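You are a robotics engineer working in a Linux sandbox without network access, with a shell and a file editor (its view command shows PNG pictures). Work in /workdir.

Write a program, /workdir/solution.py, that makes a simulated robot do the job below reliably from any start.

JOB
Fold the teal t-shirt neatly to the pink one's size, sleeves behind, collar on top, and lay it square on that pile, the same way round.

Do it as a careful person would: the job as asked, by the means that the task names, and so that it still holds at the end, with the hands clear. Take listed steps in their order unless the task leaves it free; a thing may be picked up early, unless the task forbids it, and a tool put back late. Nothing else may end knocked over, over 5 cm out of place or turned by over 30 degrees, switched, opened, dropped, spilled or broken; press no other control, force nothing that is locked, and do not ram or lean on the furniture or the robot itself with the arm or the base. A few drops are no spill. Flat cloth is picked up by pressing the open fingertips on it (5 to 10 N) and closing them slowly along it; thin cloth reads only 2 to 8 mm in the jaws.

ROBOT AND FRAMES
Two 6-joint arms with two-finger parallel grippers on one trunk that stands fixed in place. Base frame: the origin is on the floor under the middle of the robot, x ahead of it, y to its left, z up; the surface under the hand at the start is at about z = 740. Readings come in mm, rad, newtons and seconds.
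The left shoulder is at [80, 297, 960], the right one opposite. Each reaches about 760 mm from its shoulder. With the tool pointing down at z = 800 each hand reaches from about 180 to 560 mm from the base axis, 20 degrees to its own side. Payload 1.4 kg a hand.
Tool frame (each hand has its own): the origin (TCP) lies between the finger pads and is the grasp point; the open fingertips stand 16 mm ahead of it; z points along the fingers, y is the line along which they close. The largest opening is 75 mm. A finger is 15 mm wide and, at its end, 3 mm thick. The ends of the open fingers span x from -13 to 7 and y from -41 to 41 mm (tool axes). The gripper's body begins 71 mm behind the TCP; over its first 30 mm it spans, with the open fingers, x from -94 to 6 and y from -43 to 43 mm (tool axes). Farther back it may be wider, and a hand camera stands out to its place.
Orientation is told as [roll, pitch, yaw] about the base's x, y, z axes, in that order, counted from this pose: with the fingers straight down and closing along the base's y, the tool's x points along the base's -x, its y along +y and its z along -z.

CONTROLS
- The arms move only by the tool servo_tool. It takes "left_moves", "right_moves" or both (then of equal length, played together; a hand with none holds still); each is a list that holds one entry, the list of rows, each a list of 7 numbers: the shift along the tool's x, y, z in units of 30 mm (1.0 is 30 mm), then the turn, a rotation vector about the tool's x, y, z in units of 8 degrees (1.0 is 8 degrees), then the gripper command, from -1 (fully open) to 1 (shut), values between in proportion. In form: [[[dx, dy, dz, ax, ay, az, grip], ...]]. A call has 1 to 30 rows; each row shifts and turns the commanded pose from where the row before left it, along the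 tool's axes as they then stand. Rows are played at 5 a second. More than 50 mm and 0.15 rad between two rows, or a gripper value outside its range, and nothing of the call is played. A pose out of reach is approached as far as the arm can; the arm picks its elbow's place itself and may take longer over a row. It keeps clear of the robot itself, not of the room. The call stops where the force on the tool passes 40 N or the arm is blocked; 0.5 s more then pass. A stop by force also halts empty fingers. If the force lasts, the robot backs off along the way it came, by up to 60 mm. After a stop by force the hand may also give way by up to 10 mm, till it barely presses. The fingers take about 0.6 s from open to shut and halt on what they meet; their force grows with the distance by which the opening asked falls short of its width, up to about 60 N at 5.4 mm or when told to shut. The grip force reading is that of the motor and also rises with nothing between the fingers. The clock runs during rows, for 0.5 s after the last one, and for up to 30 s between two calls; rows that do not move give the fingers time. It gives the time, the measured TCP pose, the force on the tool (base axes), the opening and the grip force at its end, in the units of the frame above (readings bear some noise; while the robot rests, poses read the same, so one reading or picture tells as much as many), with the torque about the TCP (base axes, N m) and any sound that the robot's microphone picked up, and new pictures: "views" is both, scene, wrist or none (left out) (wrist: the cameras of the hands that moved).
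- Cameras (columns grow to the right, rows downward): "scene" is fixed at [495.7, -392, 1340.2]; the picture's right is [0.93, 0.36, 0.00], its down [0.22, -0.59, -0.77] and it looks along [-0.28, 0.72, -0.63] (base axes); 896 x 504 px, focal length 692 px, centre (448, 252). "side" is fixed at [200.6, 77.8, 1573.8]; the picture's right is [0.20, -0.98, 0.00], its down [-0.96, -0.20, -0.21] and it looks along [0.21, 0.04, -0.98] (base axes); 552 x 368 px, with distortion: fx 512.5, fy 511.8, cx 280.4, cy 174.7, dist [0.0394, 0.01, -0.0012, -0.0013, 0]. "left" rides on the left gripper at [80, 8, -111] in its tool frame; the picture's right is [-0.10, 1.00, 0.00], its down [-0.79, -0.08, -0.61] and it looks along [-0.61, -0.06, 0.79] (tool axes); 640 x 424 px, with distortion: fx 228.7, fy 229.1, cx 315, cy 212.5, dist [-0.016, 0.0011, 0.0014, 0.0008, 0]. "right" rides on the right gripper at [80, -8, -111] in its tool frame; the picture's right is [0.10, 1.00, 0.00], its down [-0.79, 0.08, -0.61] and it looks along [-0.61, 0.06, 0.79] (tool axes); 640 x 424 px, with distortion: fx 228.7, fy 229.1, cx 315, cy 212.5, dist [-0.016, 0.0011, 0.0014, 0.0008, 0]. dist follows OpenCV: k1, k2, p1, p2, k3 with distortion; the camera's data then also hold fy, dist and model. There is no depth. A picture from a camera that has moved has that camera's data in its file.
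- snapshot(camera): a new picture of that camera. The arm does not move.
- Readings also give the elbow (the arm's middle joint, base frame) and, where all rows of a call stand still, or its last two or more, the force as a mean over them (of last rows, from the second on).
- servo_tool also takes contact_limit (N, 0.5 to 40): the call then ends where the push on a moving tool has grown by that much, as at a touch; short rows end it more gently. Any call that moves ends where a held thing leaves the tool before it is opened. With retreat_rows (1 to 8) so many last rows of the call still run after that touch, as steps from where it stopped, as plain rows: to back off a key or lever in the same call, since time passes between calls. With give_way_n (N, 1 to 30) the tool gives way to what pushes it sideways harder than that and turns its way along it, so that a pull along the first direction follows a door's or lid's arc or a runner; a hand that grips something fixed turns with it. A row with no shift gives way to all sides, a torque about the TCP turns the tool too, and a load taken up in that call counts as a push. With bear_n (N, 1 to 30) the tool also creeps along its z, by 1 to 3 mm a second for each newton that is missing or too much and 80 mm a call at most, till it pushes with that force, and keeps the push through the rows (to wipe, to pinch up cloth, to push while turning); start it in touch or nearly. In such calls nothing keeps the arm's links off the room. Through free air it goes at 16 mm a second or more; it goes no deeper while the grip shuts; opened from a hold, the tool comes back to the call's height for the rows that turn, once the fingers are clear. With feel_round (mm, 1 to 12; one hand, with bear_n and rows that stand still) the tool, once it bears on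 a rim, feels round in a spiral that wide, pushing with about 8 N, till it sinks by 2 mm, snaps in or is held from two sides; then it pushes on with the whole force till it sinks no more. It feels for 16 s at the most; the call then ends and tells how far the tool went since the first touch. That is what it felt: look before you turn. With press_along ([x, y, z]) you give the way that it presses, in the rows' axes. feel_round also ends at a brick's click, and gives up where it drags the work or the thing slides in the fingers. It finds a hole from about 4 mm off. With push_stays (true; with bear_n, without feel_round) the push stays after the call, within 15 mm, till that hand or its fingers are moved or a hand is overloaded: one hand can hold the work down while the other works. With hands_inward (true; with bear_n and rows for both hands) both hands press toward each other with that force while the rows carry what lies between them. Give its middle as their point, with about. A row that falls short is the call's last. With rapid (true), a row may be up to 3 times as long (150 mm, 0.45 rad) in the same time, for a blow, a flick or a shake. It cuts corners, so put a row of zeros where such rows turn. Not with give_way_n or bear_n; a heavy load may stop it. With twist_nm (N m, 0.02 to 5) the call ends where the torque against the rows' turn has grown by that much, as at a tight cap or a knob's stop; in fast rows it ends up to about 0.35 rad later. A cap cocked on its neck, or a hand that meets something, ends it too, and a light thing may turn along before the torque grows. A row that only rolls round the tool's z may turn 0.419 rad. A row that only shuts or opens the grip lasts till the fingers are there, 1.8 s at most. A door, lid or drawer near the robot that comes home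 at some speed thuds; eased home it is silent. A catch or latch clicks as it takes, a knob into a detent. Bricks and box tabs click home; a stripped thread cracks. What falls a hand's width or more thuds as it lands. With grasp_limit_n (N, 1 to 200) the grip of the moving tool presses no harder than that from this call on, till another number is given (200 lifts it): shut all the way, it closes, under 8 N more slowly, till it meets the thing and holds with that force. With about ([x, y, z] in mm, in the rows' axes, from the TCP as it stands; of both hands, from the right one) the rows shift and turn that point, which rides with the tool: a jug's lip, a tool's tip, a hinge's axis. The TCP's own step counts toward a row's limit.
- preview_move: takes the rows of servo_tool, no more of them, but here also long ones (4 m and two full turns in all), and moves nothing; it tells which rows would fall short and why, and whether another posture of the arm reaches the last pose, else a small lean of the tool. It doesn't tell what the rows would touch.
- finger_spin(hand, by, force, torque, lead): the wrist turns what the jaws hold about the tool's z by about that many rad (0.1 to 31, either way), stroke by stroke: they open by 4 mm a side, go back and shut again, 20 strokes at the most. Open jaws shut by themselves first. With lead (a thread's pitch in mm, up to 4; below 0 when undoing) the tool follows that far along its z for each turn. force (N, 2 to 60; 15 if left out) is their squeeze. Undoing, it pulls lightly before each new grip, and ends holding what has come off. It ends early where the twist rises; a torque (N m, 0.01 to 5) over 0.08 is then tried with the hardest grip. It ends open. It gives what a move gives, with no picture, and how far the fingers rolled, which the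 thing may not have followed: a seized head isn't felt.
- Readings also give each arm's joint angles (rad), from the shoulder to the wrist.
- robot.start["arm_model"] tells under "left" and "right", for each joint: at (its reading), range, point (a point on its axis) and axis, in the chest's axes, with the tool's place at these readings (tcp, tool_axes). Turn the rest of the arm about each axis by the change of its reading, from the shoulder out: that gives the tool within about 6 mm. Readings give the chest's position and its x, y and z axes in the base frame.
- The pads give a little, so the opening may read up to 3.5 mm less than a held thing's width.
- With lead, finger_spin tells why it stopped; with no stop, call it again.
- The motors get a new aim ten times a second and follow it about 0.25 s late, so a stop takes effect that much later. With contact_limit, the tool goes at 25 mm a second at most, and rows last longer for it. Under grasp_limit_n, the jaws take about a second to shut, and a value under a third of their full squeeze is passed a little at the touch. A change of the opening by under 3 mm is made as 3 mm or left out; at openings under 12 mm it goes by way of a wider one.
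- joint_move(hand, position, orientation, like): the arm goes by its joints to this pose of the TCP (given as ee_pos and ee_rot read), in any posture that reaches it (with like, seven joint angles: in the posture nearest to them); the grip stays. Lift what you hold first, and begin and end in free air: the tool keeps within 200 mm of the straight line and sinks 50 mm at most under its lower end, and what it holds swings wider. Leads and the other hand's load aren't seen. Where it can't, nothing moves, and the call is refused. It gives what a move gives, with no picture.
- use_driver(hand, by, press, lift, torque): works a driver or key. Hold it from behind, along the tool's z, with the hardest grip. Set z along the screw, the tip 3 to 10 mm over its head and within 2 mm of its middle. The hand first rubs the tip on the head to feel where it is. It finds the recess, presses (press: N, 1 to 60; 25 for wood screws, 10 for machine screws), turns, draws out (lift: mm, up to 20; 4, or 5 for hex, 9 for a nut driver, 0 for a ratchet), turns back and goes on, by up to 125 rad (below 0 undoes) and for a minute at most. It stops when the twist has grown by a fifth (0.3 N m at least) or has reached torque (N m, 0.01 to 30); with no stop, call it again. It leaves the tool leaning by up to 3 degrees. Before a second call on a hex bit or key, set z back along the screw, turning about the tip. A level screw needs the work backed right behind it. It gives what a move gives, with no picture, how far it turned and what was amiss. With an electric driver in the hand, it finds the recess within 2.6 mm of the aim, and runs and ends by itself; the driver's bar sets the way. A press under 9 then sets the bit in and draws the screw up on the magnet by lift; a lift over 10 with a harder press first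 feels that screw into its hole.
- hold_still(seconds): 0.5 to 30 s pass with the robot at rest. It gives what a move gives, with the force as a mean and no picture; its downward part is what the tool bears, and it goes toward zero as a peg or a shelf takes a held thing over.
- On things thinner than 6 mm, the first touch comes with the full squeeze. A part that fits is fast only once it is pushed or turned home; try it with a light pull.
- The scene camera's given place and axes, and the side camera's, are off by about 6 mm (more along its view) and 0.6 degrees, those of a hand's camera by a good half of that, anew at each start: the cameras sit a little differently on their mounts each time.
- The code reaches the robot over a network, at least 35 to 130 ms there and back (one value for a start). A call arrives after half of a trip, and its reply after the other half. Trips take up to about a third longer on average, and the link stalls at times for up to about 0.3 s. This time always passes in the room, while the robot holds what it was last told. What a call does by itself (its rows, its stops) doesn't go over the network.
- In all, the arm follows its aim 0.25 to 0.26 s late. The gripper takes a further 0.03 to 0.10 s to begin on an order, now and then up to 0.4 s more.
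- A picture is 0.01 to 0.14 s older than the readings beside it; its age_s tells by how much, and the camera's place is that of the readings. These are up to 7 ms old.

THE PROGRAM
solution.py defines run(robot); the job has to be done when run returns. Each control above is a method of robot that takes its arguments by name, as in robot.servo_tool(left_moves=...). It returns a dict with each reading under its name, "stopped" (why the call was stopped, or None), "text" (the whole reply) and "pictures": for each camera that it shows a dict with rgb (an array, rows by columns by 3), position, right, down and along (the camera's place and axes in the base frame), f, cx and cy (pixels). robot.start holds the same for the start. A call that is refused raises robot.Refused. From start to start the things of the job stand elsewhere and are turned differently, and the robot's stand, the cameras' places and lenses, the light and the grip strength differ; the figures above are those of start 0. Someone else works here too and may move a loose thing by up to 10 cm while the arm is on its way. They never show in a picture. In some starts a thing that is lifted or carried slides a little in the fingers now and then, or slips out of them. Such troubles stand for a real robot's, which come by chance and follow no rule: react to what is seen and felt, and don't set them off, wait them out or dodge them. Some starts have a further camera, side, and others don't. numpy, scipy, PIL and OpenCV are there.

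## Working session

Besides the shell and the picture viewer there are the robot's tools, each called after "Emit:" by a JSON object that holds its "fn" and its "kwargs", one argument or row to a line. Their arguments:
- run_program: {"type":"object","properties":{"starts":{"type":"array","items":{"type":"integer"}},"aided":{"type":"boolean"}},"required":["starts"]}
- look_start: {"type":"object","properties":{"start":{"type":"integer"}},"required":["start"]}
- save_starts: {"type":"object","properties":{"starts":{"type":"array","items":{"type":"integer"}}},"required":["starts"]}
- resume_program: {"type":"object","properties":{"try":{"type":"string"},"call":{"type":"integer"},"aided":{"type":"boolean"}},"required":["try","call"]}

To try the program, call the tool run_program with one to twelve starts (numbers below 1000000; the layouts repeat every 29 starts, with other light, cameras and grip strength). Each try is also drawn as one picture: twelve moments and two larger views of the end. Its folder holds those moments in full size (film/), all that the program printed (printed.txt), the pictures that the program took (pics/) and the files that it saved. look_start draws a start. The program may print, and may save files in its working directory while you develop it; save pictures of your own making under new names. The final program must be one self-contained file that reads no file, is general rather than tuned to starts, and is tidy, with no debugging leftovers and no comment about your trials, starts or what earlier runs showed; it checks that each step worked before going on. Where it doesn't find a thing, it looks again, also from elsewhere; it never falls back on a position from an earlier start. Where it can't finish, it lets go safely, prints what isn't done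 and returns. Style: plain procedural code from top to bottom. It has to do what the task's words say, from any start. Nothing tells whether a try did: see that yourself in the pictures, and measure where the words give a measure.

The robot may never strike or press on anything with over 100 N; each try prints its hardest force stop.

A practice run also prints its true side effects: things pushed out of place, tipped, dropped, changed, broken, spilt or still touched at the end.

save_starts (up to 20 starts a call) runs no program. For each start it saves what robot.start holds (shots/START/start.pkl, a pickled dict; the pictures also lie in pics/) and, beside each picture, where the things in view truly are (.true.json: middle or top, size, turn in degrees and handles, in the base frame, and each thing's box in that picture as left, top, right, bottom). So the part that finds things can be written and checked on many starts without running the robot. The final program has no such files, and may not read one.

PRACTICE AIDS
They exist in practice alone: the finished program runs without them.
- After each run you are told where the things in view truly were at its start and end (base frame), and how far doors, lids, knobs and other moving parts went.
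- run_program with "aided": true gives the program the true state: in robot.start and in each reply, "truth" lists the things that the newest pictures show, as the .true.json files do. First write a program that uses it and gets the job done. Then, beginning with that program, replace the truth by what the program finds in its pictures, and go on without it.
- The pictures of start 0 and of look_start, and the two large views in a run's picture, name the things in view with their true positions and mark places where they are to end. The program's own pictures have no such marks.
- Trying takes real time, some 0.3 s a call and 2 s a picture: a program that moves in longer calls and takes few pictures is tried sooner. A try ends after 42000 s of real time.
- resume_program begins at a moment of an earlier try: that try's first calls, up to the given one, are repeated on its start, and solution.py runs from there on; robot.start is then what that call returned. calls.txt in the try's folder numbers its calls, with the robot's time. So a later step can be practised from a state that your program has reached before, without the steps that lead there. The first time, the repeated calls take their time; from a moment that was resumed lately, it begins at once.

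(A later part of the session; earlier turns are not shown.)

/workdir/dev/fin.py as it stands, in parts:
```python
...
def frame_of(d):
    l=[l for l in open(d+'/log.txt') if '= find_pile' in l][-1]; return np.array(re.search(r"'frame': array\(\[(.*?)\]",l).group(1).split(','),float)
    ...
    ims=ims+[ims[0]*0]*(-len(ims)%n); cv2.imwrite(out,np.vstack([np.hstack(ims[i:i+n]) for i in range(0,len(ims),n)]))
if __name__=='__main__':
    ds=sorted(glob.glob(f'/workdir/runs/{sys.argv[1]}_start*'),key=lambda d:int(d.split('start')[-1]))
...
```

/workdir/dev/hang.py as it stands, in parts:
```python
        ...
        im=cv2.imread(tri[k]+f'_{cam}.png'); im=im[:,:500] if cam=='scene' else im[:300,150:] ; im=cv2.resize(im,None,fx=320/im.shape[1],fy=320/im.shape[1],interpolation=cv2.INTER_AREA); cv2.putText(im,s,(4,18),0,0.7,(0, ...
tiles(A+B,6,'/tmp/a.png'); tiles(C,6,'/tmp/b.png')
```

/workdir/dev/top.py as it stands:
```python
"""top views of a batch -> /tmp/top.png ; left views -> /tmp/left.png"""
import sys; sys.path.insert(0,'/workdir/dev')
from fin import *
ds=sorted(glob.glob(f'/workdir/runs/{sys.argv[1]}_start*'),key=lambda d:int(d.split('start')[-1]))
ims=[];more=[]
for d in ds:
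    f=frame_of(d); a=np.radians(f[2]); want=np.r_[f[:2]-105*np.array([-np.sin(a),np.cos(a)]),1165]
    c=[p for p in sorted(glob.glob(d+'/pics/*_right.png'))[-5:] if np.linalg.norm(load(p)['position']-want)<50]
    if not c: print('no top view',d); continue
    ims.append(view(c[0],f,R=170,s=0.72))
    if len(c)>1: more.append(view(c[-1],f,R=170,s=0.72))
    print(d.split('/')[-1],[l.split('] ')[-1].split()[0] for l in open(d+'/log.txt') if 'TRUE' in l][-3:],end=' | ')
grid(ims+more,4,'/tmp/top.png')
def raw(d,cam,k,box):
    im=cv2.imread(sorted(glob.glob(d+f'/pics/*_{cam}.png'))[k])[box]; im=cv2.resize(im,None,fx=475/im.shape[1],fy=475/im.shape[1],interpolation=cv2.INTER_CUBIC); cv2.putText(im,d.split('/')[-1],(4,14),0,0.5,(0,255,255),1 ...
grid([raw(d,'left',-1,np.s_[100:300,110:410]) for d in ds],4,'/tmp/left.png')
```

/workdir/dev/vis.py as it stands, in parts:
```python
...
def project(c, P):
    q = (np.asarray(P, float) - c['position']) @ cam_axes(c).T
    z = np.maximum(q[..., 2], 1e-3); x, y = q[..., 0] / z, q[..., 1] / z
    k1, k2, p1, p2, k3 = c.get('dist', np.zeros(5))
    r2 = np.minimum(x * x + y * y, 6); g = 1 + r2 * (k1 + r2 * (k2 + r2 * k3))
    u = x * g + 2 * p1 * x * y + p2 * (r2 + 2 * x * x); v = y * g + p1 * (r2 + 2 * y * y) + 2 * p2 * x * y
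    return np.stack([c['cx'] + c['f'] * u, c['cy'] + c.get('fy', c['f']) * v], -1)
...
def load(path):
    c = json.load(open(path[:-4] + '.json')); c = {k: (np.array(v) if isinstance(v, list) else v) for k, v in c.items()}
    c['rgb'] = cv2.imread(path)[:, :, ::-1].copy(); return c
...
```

Emit:
{"fn": "run_program", "kwargs": {
  "starts": [18,21,24,27,28,34,35,38,44,48,9,26],
  "aided": true
}}

```text
start 18: the program ran to its end; ended at 260 s after 217 calls; force stops 0; side effects: none; picture: runs/019_start18/film.png
truly, at the start (base frame, mm): teal t-shirt middle [489.0, 184.0, 742.0], its own corners (two of the hem, then the upper outer ends) [[245.0, 387.0, 742.0], [215.0, 24.0, 743.0], [593.0, -100.0, 743.0], [638.0, 447.0, 743.0]], the middle of its top edge [712.0, 166.0, 742.0], 100% lying open; folded pink t-shirt middle [388.0, -283.0, 771.0], turned -85.0 degrees; folded grey t-shirt middle [389.0, -276.0, 750.0], turned -88.0 degrees
truly, at the end (base frame, mm): teal t-shirt middle [381.0, -292.0, 793.0], its own corners (two of the hem, then the upper outer ends) [[499.0, -217.0, 782.0], [458.0, -289.0, 783.0], [379.0, -250.0, 782.0], [432.0, -313.0, 795.0]], the middle of its top edge [501.0, -273.0, 787.0], 28% lying open; folded pink t-shirt middle [388.0, -283.0, 771.0], turned -85.0 degrees; folded grey t-shirt middle [389.0, -276.0, 750.0], turned -88.0 degrees; white card box inner wall middle [363.0, -438.0, 741.0], turned to 0.0 degrees (shut 90.0, open 0.0)
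truly, parts that move: white card box inner wall turns from 90 (shut) to 0 (open) degrees: 0 at the start, 0 to 0 on the way, 0 at the end; white card box right front ear turns from 90 (shut) to 0 (open) degrees: 0 at the start, 0 to 0 on the way, -0 at the end; white card box wall top turns from 90 (shut) to 0 (open) degrees: 0 at the start, 0 to 0 on the way, 0 at the end; white card box front wall turns from 90 (shut) to 0 (open) degrees: -0 at the start, -0 to -0 on the way, -0 at the end; white card box right side turns from 90 (shut) to 0 (open) degrees: 0 at the start, 0 to 0 on the way, -0 at the end; white card box left front ear turns from 90 (shut) to 0 (open) degrees: 0 at the start, 0 to 0 on the way, -0 at the end; white card box right back ear turns from 90 (shut) to 0 (open) degrees: 0 at the start, 0 to 0 on the way, -0 at the end; white card box left side turns from 90 (shut) to 0 (open) degrees: 0 at the start, 0 to 0 on the way, -0 at the end
Its far, left, near and right edges lie 10, -1, 11 and 9 mm beyond those of the pink shirt; its collar is -3 mm off the middle.
Done: the teal t-shirt lies folded on the pile.

start 21: the program ran to its end; ended at 285 s after 230 calls; force stops 0; side effects: none; picture: runs/019_start21/film.png
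truly, at the start (base frame, mm): teal t-shirt middle [447.0, 95.0, 742.0], its own corners (two of the hem, then the upper outer ends) [[187.0, 277.0, 742.0], [187.0, -87.0, 743.0], [574.0, -180.0, 743.0], [574.0, 369.0, 743.0]], the middle of its top edge [671.0, 95.0, 742.0], 100% lying open; folded pink t-shirt middle [396.0, -340.0, 771.0], turned -78.0 degrees; folded grey t-shirt middle [396.0, -330.0, 750.0], turned -80.0 degrees
truly, at the end (base frame, mm): teal t-shirt middle [390.0, -338.0, 795.0], its own corners (two of the hem, then the upper outer ends) [[465.0, -230.0, 783.0], [444.0, -303.0, 783.0], [376.0, -284.0, 782.0], [453.0, -303.0, 789.0]], the middle of its top edge [507.0, -306.0, 784.0], 28% lying open; folded pink t-shirt middle [396.0, -340.0, 771.0], turned -78.0 degrees; folded grey t-shirt middle [396.0, -330.0, 750.0], turned -80.0 degrees
truly, parts that move: white card box inner wall turns from 90 (shut) to 0 (open) degrees: 0 at the start, 0 to 0 on the way, 0 at the end; white card box wall top turns from 90 (shut) to 0 (open) degrees: 0 at the start, 0 to 0 on the way, 0 at the end; white card box right front ear turns from 90 (shut) to 0 (open) degrees: 0 at the start, 0 to 0 on the way, 0 at the end; white card box front wall turns from 90 (shut) to 0 (open) degrees: -0 at the start, -0 to -0 on the way, -0 at the end; white card box left front ear turns from 90 (shut) to 0 (open) degrees: 0 at the start, 0 to 0 on the way, 0 at the end; white card box right side turns from 90 (shut) to 0 (open) degrees: 0 at the start, 0 to 0 on the way, 0 at the end; white card box left side turns from 90 (shut) to 0 (open) degrees: 0 at the start, 0 to 0 on the way, 0 at the end; white card box right back ear turns from 90 (shut) to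 0 (open) degrees: 0 at the start, 0 to 0 on the way, 0 at the end
Its far, left, near and right edges lie 14, 24, 9 and 0 mm beyond those of the pink shirt; its collar is 1 mm off the middle.
Done: the teal t-shirt lies folded on the pile.

start 24: the program ran to its end; ended at 280 s after 217 calls; force stops 0; side effects: none; picture: runs/019_start24/film.png
truly, at the start (base frame, mm): teal t-shirt middle [435.0, 121.0, 742.0], its own corners (two of the hem, then the upper outer ends) [[174.0, 302.0, 742.0], [177.0, -63.0, 743.0], [564.0, -153.0, 743.0], [560.0, 396.0, 743.0]], the middle of its top edge [659.0, 122.0, 742.0], 100% lying open; folded pink t-shirt middle [334.0, -294.0, 771.0], turned -95.0 degrees; folded grey t-shirt middle [332.0, -295.0, 750.0], turned -97.0 degrees
truly, at the end (base frame, mm): teal t-shirt middle [329.0, -294.0, 797.0], its own corners (two of the hem, then the upper outer ends) [[451.0, -271.0, 784.0], [422.0, -286.0, 783.0], [341.0, -253.0, 782.0], [355.0, -329.0, 799.0]], the middle of its top edge [446.0, -291.0, 788.0], 27% lying open; folded pink t-shirt middle [334.0, -294.0, 771.0], turned -95.0 degrees; folded grey t-shirt middle [332.0, -295.0, 750.0], turned -97.0 degrees
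truly, parts that move: white card box inner wall turns from 90 (shut) to 0 (open) degrees: 0 at the start, 0 to 0 on the way, 0 at the end; white card box wall top turns from 90 (shut) to 0 (open) degrees: 0 at the start, 0 to 0 on the way, 0 at the end; white card box right front ear turns from 90 (shut) to 0 (open) degrees: 0 at the start, 0 to 0 on the way, 0 at the end; white card box front wall turns from 90 (shut) to 0 (open) degrees: -0 at the start, -0 to -0 on the way, -0 at the end; white card box left front ear turns from 90 (shut) to 0 (open) degrees: 0 at the start, 0 to 0 on the way, 0 at the end; white card box right side turns from 90 (shut) to 0 (open) degrees: 0 at the start, 0 to 0 on the way, 0 at the end; white card box left side turns from 90 (shut) to 0 (open) degrees: 0 at the start, 0 to 0 on the way, 0 at the end; white card box back wall turns from 90 (shut) to 0 (open) degrees: -0 at the start, -0 to -0 on the way, -0 at the end
Its far, left, near and right edges lie 14, 1, 11 and -4 mm beyond those of the pink shirt; its collar is 26 mm off the middle.
Not done: it is not of the pink shirt's size; the collar is not in the middle.

start 27: the program ran to its end; ended at 289 s after 217 calls; force stops 0; side effects: none; picture: runs/019_start27/film.png
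truly, at the start (base frame, mm): teal t-shirt middle [545.0, 167.0, 742.0], its own corners (two of the hem, then the upper outer ends) [[285.0, 349.0, 742.0], [285.0, -15.0, 743.0], [672.0, -108.0, 742.0], [672.0, 441.0, 743.0]], the middle of its top edge [769.0, 167.0, 742.0], 100% lying open; folded pink t-shirt middle [463.0, -305.0, 771.0], turned -89.0 degrees; folded grey t-shirt middle [460.0, -301.0, 750.0], turned -92.0 degrees
truly, at the end (base frame, mm): teal t-shirt middle [451.0, -314.0, 792.0], its own corners (two of the hem, then the upper outer ends) [[580.0, -232.0, 781.0], [513.0, -324.0, 783.0], [421.0, -292.0, 783.0], [501.0, -317.0, 782.0]], the middle of its top edge [572.0, -306.0, 788.0], 30% lying open; folded pink t-shirt middle [463.0, -304.0, 771.0], turned -89.0 degrees; folded grey t-shirt middle [460.0, -301.0, 750.0], turned -92.0 degrees; white card box inner wall middle [413.0, -438.0, 741.0], turned to 0.0 degrees (shut 90.0, open 0.0)
truly, parts that move: white card box inner wall turns from 90 (shut) to 0 (open) degrees: 0 at the start, 0 to 0 on the way, 0 at the end; white card box right front ear turns from 90 (shut) to 0 (open) degrees: 0 at the start, 0 to 0 on the way, 0 at the end; white card box wall top turns from 90 (shut) to 0 (open) degrees: 0 at the start, 0 to 0 on the way, 0 at the end; white card box right side turns from 90 (shut) to 0 (open) degrees: 0 at the start, 0 to 0 on the way, -0 at the end; white card box front wall turns from 90 (shut) to 0 (open) degrees: -0 at the start, -0 to -0 on the way, -0 at the end; white card box right back ear turns from 90 (shut) to 0 (open) degrees: 0 at the start, 0 to 0 on the way, -0 at the end; white card box left front ear turns from 90 (shut) to 0 (open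) degrees: 0 at the start, 0 to 0 on the way, 0 at the end; white card box back wall turns from 90 (shut) to 0 (open) degrees: -0 at the start, -0 to -0 on the way, -0 at the end
Its far, left, near and right edges lie 10, 3, 5 and 21 mm beyond those of the pink shirt; its collar is -13 mm off the middle.
Done: the teal t-shirt lies folded on the pile.

start 28: the program ran to its end; ended at 267 s after 217 calls; force stops 0; side effects: none; picture: runs/019_start28/film.png
truly, at the start (base frame, mm): teal t-shirt middle [492.0, 179.0, 742.0], its own corners (two of the hem, then the upper outer ends) [[234.0, 363.0, 742.0], [231.0, -1.0, 743.0], [616.0, -97.0, 743.0], [621.0, 452.0, 743.0]], the middle of its top edge [716.0, 177.0, 742.0], 100% lying open; folded pink t-shirt middle [460.0, -272.0, 771.0], turned -91.0 degrees; folded grey t-shirt middle [457.0, -270.0, 750.0], turned -93.0 degrees
truly, at the end (base frame, mm): teal t-shirt middle [458.0, -274.0, 796.0], its own corners (two of the hem, then the upper outer ends) [[575.0, -212.0, 783.0], [520.0, -277.0, 783.0], [460.0, -231.0, 782.0], [509.0, -308.0, 797.0]], the middle of its top edge [584.0, -271.0, 781.0], 27% lying open; folded pink t-shirt middle [460.0, -272.0, 771.0], turned -91.0 degrees; folded grey t-shirt middle [457.0, -270.0, 750.0], turned -93.0 degrees; white card box inner wall middle [363.0, -438.0, 741.0], turned to 0.0 degrees (shut 90.0, open 0.0)
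truly, parts that move: white card box inner wall turns from 90 (shut) to 0 (open) degrees: 0 at the start, 0 to 0 on the way, 0 at the end; white card box right front ear turns from 90 (shut) to 0 (open) degrees: 0 at the start, 0 to 0 on the way, -0 at the end; white card box wall top turns from 90 (shut) to 0 (open) degrees: 0 at the start, 0 to 0 on the way, 0 at the end; white card box front wall turns from 90 (shut) to 0 (open) degrees: -0 at the start, -0 to -0 on the way, -0 at the end; white card box right side turns from 90 (shut) to 0 (open) degrees: 0 at the start, 0 to 0 on the way, -0 at the end; white card box left front ear turns from 90 (shut) to 0 (open) degrees: 0 at the start, 0 to 0 on the way, -0 at the end; white card box right back ear turns from 90 (shut) to 0 (open) degrees: 0 at the start, 0 to 0 on the way, -0 at the end; white card box left side turns from 90 (shut) to 0 (open) degrees: 0 at the start, 0 to 0 on the way, -0 at the end
Its far, left, near and right edges lie 18, -8, 6 and 6 mm beyond those of the pink shirt; its collar is -12 mm off the middle.
Done: the teal t-shirt lies folded on the pile.

start 34: the program ran to its end; ended at 267 s after 219 calls; force stops 0; side effects: none; picture: runs/019_start34/film.png
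truly, at the start (base frame, mm): teal t-shirt middle [447.0, 95.0, 742.0], its own corners (two of the hem, then the upper outer ends) [[187.0, 277.0, 742.0], [187.0, -87.0, 743.0], [574.0, -180.0, 743.0], [574.0, 369.0, 743.0]], the middle of its top edge [671.0, 95.0, 742.0], 100% lying open; folded pink t-shirt middle [339.0, -323.0, 771.0], turned -100.0 degrees; folded grey t-shirt middle [337.0, -326.0, 750.0], turned -103.0 degrees
truly, at the end (base frame, mm): teal t-shirt middle [324.0, -323.0, 795.0], its own corners (two of the hem, then the upper outer ends) [[458.0, -267.0, 783.0], [400.0, -320.0, 783.0], [321.0, -260.0, 783.0], [369.0, -350.0, 790.0]], the middle of its top edge [442.0, -352.0, 792.0], 27% lying open; folded pink t-shirt middle [339.0, -323.0, 771.0], turned -100.0 degrees; folded grey t-shirt middle [337.0, -326.0, 750.0], turned -103.0 degrees
truly, parts that move: white card box inner wall turns from 90 (shut) to 0 (open) degrees: 0 at the start, 0 to 0 on the way, 0 at the end; white card box wall top turns from 90 (shut) to 0 (open) degrees: 0 at the start, 0 to 0 on the way, 0 at the end; white card box right front ear turns from 90 (shut) to 0 (open) degrees: 0 at the start, 0 to 0 on the way, 0 at the end; white card box front wall turns from 90 (shut) to 0 (open) degrees: -0 at the start, -0 to -0 on the way, -0 at the end; white card box left front ear turns from 90 (shut) to 0 (open) degrees: 0 at the start, 0 to 0 on the way, 0 at the end; white card box right side turns from 90 (shut) to 0 (open) degrees: 0 at the start, 0 to 0 on the way, 0 at the end; white card box left side turns from 90 (shut) to 0 (open) degrees: 0 at the start, 0 to 0 on the way, 0 at the end; white card box right back ear turns from 90 (shut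) to 0 (open) degrees: 0 at the start, 0 to 0 on the way, 0 at the end
Its far, left, near and right edges lie 3, -3, 13 and -1 mm beyond those of the pink shirt; its collar is -10 mm off the middle.
Done: the teal t-shirt lies folded on the pile.

start 35: the program ran to its end; ended at 271 s after 217 calls; force stops 0; side effects: none; picture: runs/019_start35/film.png
truly, at the start (base frame, mm): teal t-shirt middle [450.0, 137.0, 742.0], its own corners (two of the hem, then the upper outer ends) [[204.0, 338.0, 742.0], [178.0, -25.0, 743.0], [556.0, -146.0, 743.0], [596.0, 402.0, 743.0]], the middle of its top edge [673.0, 121.0, 742.0], 100% lying open; folded pink t-shirt middle [360.0, -296.0, 771.0], turned -100.0 degrees; folded grey t-shirt middle [358.0, -299.0, 750.0], turned -102.0 degrees
truly, at the end (base frame, mm): teal t-shirt middle [333.0, -304.0, 791.0], its own corners (two of the hem, then the upper outer ends) [[476.0, -263.0, 783.0], [385.0, -341.0, 783.0], [308.0, -286.0, 783.0], [407.0, -307.0, 782.0]], the middle of its top edge [448.0, -325.0, 786.0], 29% lying open; folded pink t-shirt middle [361.0, -296.0, 771.0], turned -100.0 degrees; folded grey t-shirt middle [358.0, -299.0, 750.0], turned -102.0 degrees
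truly, parts that move: white card box inner wall turns from 90 (shut) to 0 (open) degrees: 0 at the start, 0 to 0 on the way, 0 at the end; white card box wall top turns from 90 (shut) to 0 (open) degrees: 0 at the start, 0 to 0 on the way, 0 at the end; white card box right front ear turns from 90 (shut) to 0 (open) degrees: 0 at the start, 0 to 0 on the way, 0 at the end; white card box front wall turns from 90 (shut) to 0 (open) degrees: -0 at the start, -0 to -0 on the way, -0 at the end; white card box left front ear turns from 90 (shut) to 0 (open) degrees: 0 at the start, 0 to 0 on the way, 0 at the end; white card box right side turns from 90 (shut) to 0 (open) degrees: 0 at the start, 0 to 0 on the way, 0 at the end; white card box left side turns from 90 (shut) to 0 (open) degrees: 0 at the start, 0 to 0 on the way, 0 at the end; white card box back wall turns from 90 (shut) to 0 (open) degrees: -0 at the start, -0 to -0 on the way, -0 at the end
Its far, left, near and right edges lie -3, 8, 12 and 25 mm beyond those of the pink shirt; its collar is -22 mm off the middle.
Not done: it is not of the pink shirt's size; it is not square on the pile.

start 38: the program ran to its end; ended at 303 s after 243 calls; force stops 0; side effects: none; picture: runs/019_start38/film.png
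truly, at the start (base frame, mm): teal t-shirt middle [485.0, 134.0, 742.0], its own corners (two of the hem, then the upper outer ends) [[212.0, 296.0, 742.0], [240.0, -68.0, 743.0], [632.0, -130.0, 743.0], [591.0, 417.0, 743.0]], the middle of its top edge [708.0, 150.0, 742.0], 100% lying open; folded pink t-shirt middle [391.0, -295.0, 771.0], turned -102.0 degrees; folded grey t-shirt middle [389.0, -296.0, 750.0], turned -105.0 degrees
truly, at the end (base frame, mm): teal t-shirt middle [370.0, -291.0, 796.0], its own corners (two of the hem, then the upper outer ends) [[500.0, -228.0, 783.0], [421.0, -298.0, 783.0], [364.0, -251.0, 782.0], [441.0, -288.0, 791.0]], the middle of its top edge [489.0, -333.0, 783.0], 29% lying open; folded pink t-shirt middle [391.0, -295.0, 771.0], turned -102.0 degrees; folded grey t-shirt middle [389.0, -296.0, 750.0], turned -105.0 degrees
truly, parts that move: white card box right front ear turns from 90 (shut) to 0 (open) degrees: 0 at the start, 0 to 0 on the way, 0 at the end; white card box inner wall turns from 90 (shut) to 0 (open) degrees: 0 at the start, 0 to 0 on the way, 0 at the end; white card box wall top turns from 90 (shut) to 0 (open) degrees: 0 at the start, 0 to 0 on the way, 0 at the end; white card box front wall turns from 90 (shut) to 0 (open) degrees: -0 at the start, -0 to -0 on the way, -0 at the end; white card box right side turns from 90 (shut) to 0 (open) degrees: 0 at the start, 0 to 0 on the way, 0 at the end; white card box left front ear turns from 90 (shut) to 0 (open) degrees: 0 at the start, 0 to 0 on the way, 0 at the end; white card box left side turns from 90 (shut) to 0 (open) degrees: 0 at the start, 0 to 0 on the way, 0 at the end; white card box right back ear turns from 90 (shut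) to 0 (open) degrees: 0 at the start, 0 to 0 on the way, 0 at the end
Its far, left, near and right edges lie 0, 19, 29 and -2 mm beyond those of the pink shirt; its collar is -6 mm off the middle.
Not done: it is not of the pink shirt's size; it is not square on the pile.

start 44: the program ran to its end; ended at 284 s after 217 calls; force stops 0; side effects: none; picture: runs/019_start44/film.png
truly, at the start (base frame, mm): teal t-shirt middle [434.0, 184.0, 742.0], its own corners (two of the hem, then the upper outer ends) [[174.0, 366.0, 742.0], [175.0, 1.0, 743.0], [561.0, -90.0, 743.0], [561.0, 458.0, 743.0]], the middle of its top edge [658.0, 184.0, 742.0], 100% lying open; folded pink t-shirt middle [359.0, -287.0, 771.0], turned -97.0 degrees; folded grey t-shirt middle [356.0, -289.0, 750.0], turned -99.0 degrees
truly, at the end (base frame, mm): teal t-shirt middle [340.0, -295.0, 792.0], its own corners (two of the hem, then the upper outer ends) [[469.0, -254.0, 783.0], [420.0, -311.0, 783.0], [348.0, -246.0, 782.0], [375.0, -338.0, 791.0]], the middle of its top edge [465.0, -311.0, 786.0], 28% lying open; folded pink t-shirt middle [359.0, -287.0, 771.0], turned -97.0 degrees; folded grey t-shirt middle [356.0, -289.0, 750.0], turned -99.0 degrees; white card box inner wall middle [313.0, -438.0, 741.0], turned to 0.0 degrees (shut 90.0, open 0.0)
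truly, parts that move: white card box inner wall turns from 90 (shut) to 0 (open) degrees: 0 at the start, 0 to 0 on the way, 0 at the end; white card box wall top turns from 90 (shut) to 0 (open) degrees: 0 at the start, 0 to 0 on the way, 0 at the end; white card box right front ear turns from 90 (shut) to 0 (open) degrees: 0 at the start, 0 to 0 on the way, 0 at the end; white card box front wall turns from 90 (shut) to 0 (open) degrees: -0 at the start, -0 to -0 on the way, -0 at the end; white card box right side turns from 90 (shut) to 0 (open) degrees: 0 at the start, 0 to 0 on the way, 0 at the end; white card box left front ear turns from 90 (shut) to 0 (open) degrees: 0 at the start, 0 to 0 on the way, 0 at the end; white card box left side turns from 90 (shut) to 0 (open) degrees: 0 at the start, 0 to 0 on the way, 0 at the end; white card box right back ear turns from 90 (shut) to 0 (open) degrees: 0 at the start, 0 to 0 on the way, 0 at the end
Its far, left, near and right edges lie 6, -2, 19 and 2 mm beyond those of the pink shirt; its collar is -11 mm off the middle.
Not done: it is not of the pink shirt's size.

start 48: the program ran to its end; ended at 272 s after 217 calls; force stops 0; side effects: none; picture: runs/019_start48/film.png
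truly, at the start (base frame, mm): teal t-shirt middle [447.0, 95.0, 742.0], its own corners (two of the hem, then the upper outer ends) [[187.0, 277.0, 742.0], [187.0, -87.0, 743.0], [574.0, -180.0, 743.0], [574.0, 369.0, 743.0]], the middle of its top edge [671.0, 95.0, 742.0], 100% lying open; folded pink t-shirt middle [335.0, -276.0, 771.0], turned -100.0 degrees; folded grey t-shirt middle [333.0, -279.0, 750.0], turned -102.0 degrees
truly, at the end (base frame, mm): teal t-shirt middle [331.0, -283.0, 794.0], its own corners (two of the hem, then the upper outer ends) [[455.0, -248.0, 783.0], [404.0, -322.0, 783.0], [320.0, -254.0, 783.0], [368.0, -296.0, 797.0]], the middle of its top edge [452.0, -292.0, 785.0], 28% lying open; folded pink t-shirt middle [335.0, -276.0, 771.0], turned -100.0 degrees; folded grey t-shirt middle [333.0, -279.0, 750.0], turned -102.0 degrees
truly, parts that move: white card box inner wall turns from 90 (shut) to 0 (open) degrees: 0 at the start, 0 to 0 on the way, 0 at the end; white card box wall top turns from 90 (shut) to 0 (open) degrees: 0 at the start, 0 to 0 on the way, 0 at the end; white card box right front ear turns from 90 (shut) to 0 (open) degrees: 0 at the start, 0 to 0 on the way, 0 at the end; white card box front wall turns from 90 (shut) to 0 (open) degrees: -0 at the start, -0 to -0 on the way, -0 at the end; white card box left front ear turns from 90 (shut) to 0 (open) degrees: 0 at the start, 0 to 0 on the way, 0 at the end; white card box left side turns from 90 (shut) to 0 (open) degrees: 0 at the start, 0 to 0 on the way, 0 at the end; white card box left back ear turns from 90 (shut) to 0 (open) degrees: 0 at the start, 0 to 0 on the way, 0 at the end; white card box back wall turns from 90 (shut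) to 0 (open) degrees: -0 at the start, -0 to -0 on the way, -0 at the end
Its far, left, near and right edges lie 10, -3, 0 and 15 mm beyond those of the pink shirt; its collar is -6 mm off the middle.
Done: the teal t-shirt lies folded on the pile.

start 9: the program ran to its end; ended at 263 s after 217 calls; force stops 0; side effects: none; picture: runs/019_start9/film.png
truly, at the start (base frame, mm): teal t-shirt middle [485.0, 133.0, 742.0], its own corners (two of the hem, then the upper outer ends) [[212.0, 296.0, 742.0], [240.0, -68.0, 743.0], [632.0, -131.0, 743.0], [591.0, 417.0, 743.0]], the middle of its top edge [708.0, 150.0, 742.0], 100% lying open; folded pink t-shirt middle [391.0, -296.0, 771.0], turned -102.0 degrees; folded grey t-shirt middle [389.0, -296.0, 750.0], turned -105.0 degrees
truly, at the end (base frame, mm): teal t-shirt middle [366.0, -302.0, 791.0], its own corners (two of the hem, then the upper outer ends) [[510.0, -269.0, 783.0], [427.0, -333.0, 783.0], [353.0, -270.0, 783.0], [417.0, -342.0, 789.0]], the middle of its top edge [483.0, -321.0, 787.0], 29% lying open; folded pink t-shirt middle [391.0, -295.0, 771.0], turned -102.0 degrees; folded grey t-shirt middle [389.0, -296.0, 750.0], turned -105.0 degrees
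truly, parts that move: white card box right front ear turns from 90 (shut) to 0 (open) degrees: 0 at the start, 0 to 0 on the way, 0 at the end; white card box inner wall turns from 90 (shut) to 0 (open) degrees: 0 at the start, 0 to 0 on the way, 0 at the end; white card box wall top turns from 90 (shut) to 0 (open) degrees: 0 at the start, 0 to 0 on the way, 0 at the end; white card box front wall turns from 90 (shut) to 0 (open) degrees: -0 at the start, -0 to -0 on the way, -0 at the end; white card box right side turns from 90 (shut) to 0 (open) degrees: 0 at the start, 0 to 0 on the way, 0 at the end; white card box left front ear turns from 90 (shut) to 0 (open) degrees: 0 at the start, 0 to 0 on the way, 0 at the end; white card box left side turns from 90 (shut) to 0 (open) degrees: 0 at the start, 0 to 0 on the way, 0 at the end; white card box back wall turns from 90 (shut) to 0 (open) degrees: -0 at the start, -0 to -0 on the way, -0 at the end
Its far, left, near and right edges lie 0, 0, 25 and 13 mm beyond those of the pink shirt; its collar is -10 mm off the middle.
Not done: it is not square on the pile.

start 26: the program ran to its end; ended at 272 s after 217 calls; force stops 0; side effects: none; picture: runs/019_start26/film.png
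truly, at the start (base frame, mm): teal t-shirt middle [447.0, 95.0, 742.0], its own corners (two of the hem, then the upper outer ends) [[187.0, 277.0, 742.0], [187.0, -87.0, 743.0], [574.0, -180.0, 743.0], [574.0, 369.0, 743.0]], the middle of its top edge [671.0, 95.0, 742.0], 100% lying open; folded pink t-shirt middle [360.0, -336.0, 771.0], turned -76.0 degrees; folded grey t-shirt middle [359.0, -327.0, 750.0], turned -79.0 degrees
truly, at the end (base frame, mm): teal t-shirt middle [351.0, -347.0, 792.0], its own corners (two of the hem, then the upper outer ends) [[455.0, -221.0, 783.0], [444.0, -334.0, 783.0], [316.0, -307.0, 782.0], [413.0, -343.0, 785.0]], the middle of its top edge [470.0, -327.0, 790.0], 29% lying open; folded pink t-shirt middle [360.0, -336.0, 771.0], turned -76.0 degrees; folded grey t-shirt middle [359.0, -326.0, 750.0], turned -79.0 degrees
truly, parts that move: white card box inner wall turns from 90 (shut) to 0 (open) degrees: 0 at the start, 0 to 0 on the way, 0 at the end; white card box wall top turns from 90 (shut) to 0 (open) degrees: 0 at the start, 0 to 0 on the way, 0 at the end; white card box right front ear turns from 90 (shut) to 0 (open) degrees: 0 at the start, 0 to 0 on the way, 0 at the end; white card box front wall turns from 90 (shut) to 0 (open) degrees: -0 at the start, -0 to -0 on the way, -0 at the end; white card box left front ear turns from 90 (shut) to 0 (open) degrees: 0 at the start, 0 to 0 on the way, 0 at the end; white card box right side turns from 90 (shut) to 0 (open) degrees: 0 at the start, 0 to 0 on the way, -0 at the end; white card box left side turns from 90 (shut) to 0 (open) degrees: 0 at the start, 0 to 0 on the way, -0 at the end; white card box back wall turns from 90 (shut) to 0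 (open) degrees: -0 at the start, -0 to -0 on the way, -0 at the end
Its far, left, near and right edges lie 3, 0, 10 and 7 mm beyond those of the pink shirt; its collar is -18 mm off the middle.
Done: the teal t-shirt lies folded on the pile.
```

```bash
cd /workdir; cat > dev/multi.py <<'E'
import sys; sys.path.insert(0,'/workdir/dev')
from fin import *
def mload(p):
    c=pickle.load(open(p[:-4]+'.pkl','rb')); c={k:(np.array(v) if isinstance(v,list) else v) for k,v in c.items()}; c['rgb']=cv2.imread(p)[...,::-1]; return c
def crop(p,f,size=190,box=(-170,60,-160,70),z=800):
    c=mload(p); a=np.radians(f[2]); U,V=np.meshgrid(np.linspace(box[1],box[0],size),np.linspace(box[3],box[2],size),indexing='ij')
    X=f[0]+U*np.cos(a)-V*np.sin(a); Y=f[1]+U*np.sin(a)+V*np.cos(a)
    uv=project(c,np.stack([X,Y,np.full_like(X,z)],-1)).astype(np.float32)
    im=np.ascontiguousarray(cv2.remap(np.ascontiguousarray(c['rgb']),uv[...,0],uv[...,1],cv2.INTER_CUBIC)[:,:,::-1]); return im
if __name__=='__main__':
    names=sys.argv[3]; rows=[]; what=sys.argv[4]
    for s in sys.argv[2].split(','):
        d=f'/workdir/runs/{sys.argv[1]}_start{s}'; f=frame_of(d); row=[]
        for n in names:
            cam='side' if s in ('9','26','8') else 'scene'
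            if what=='end':
                p=glob.glob(f'{d}/m_?{n}_end_{cam}.png')[0]; im=crop(p,f)
            else:
                p=glob.glob(f'{d}/m_?{n}_{what}_left.png')[0]; im=cv2.resize(cv2.imread(p)[40:400,280:640],(190,190),interpolation=cv2.INTER_AREA)
            g=im[...,1][(im[...,2].astype(int)*1.4<im[...,1])]; im=(im*(150/max(np.percentile(g,80),1) if len(g)>100 else 1)).clip(0,255).astype(np.uint8)
            cv2.putText(im,s+' '+p.split('m_')[-1][:2],(3,13),0,0.45,(0,255,255),1); row.append(im)
        rows.append(np.hstack(row))
    cv2.imwrite('/tmp/a.png',np.vstack(rows))
E
python3 dev/multi.py 019 18,21,24,27,28,34,35,38,44,48 ABCDEFGHLM end; python3 dev/top.py 019 >/dev/null; grep -h 'Starting\|slip' runs/019*/printed.txt; grep -c grips runs/019*/log.txt | tr '\n' ' '
```

```text
runs/019_start18/log.txt:3 runs/019_start21/log.txt:4 runs/019_start24/log.txt:3 runs/019_start26/log.txt:3 runs/019_start27/log.txt:3 runs/019_start28/log.txt:3 runs/019_start34/log.txt:3 runs/019_start35/log.txt:3 runs/019_start38/log.txt:5 runs/019_start44/log.txt:3 runs/019_start48/log.txt:3 runs/019_start9/log.txt:3 
```

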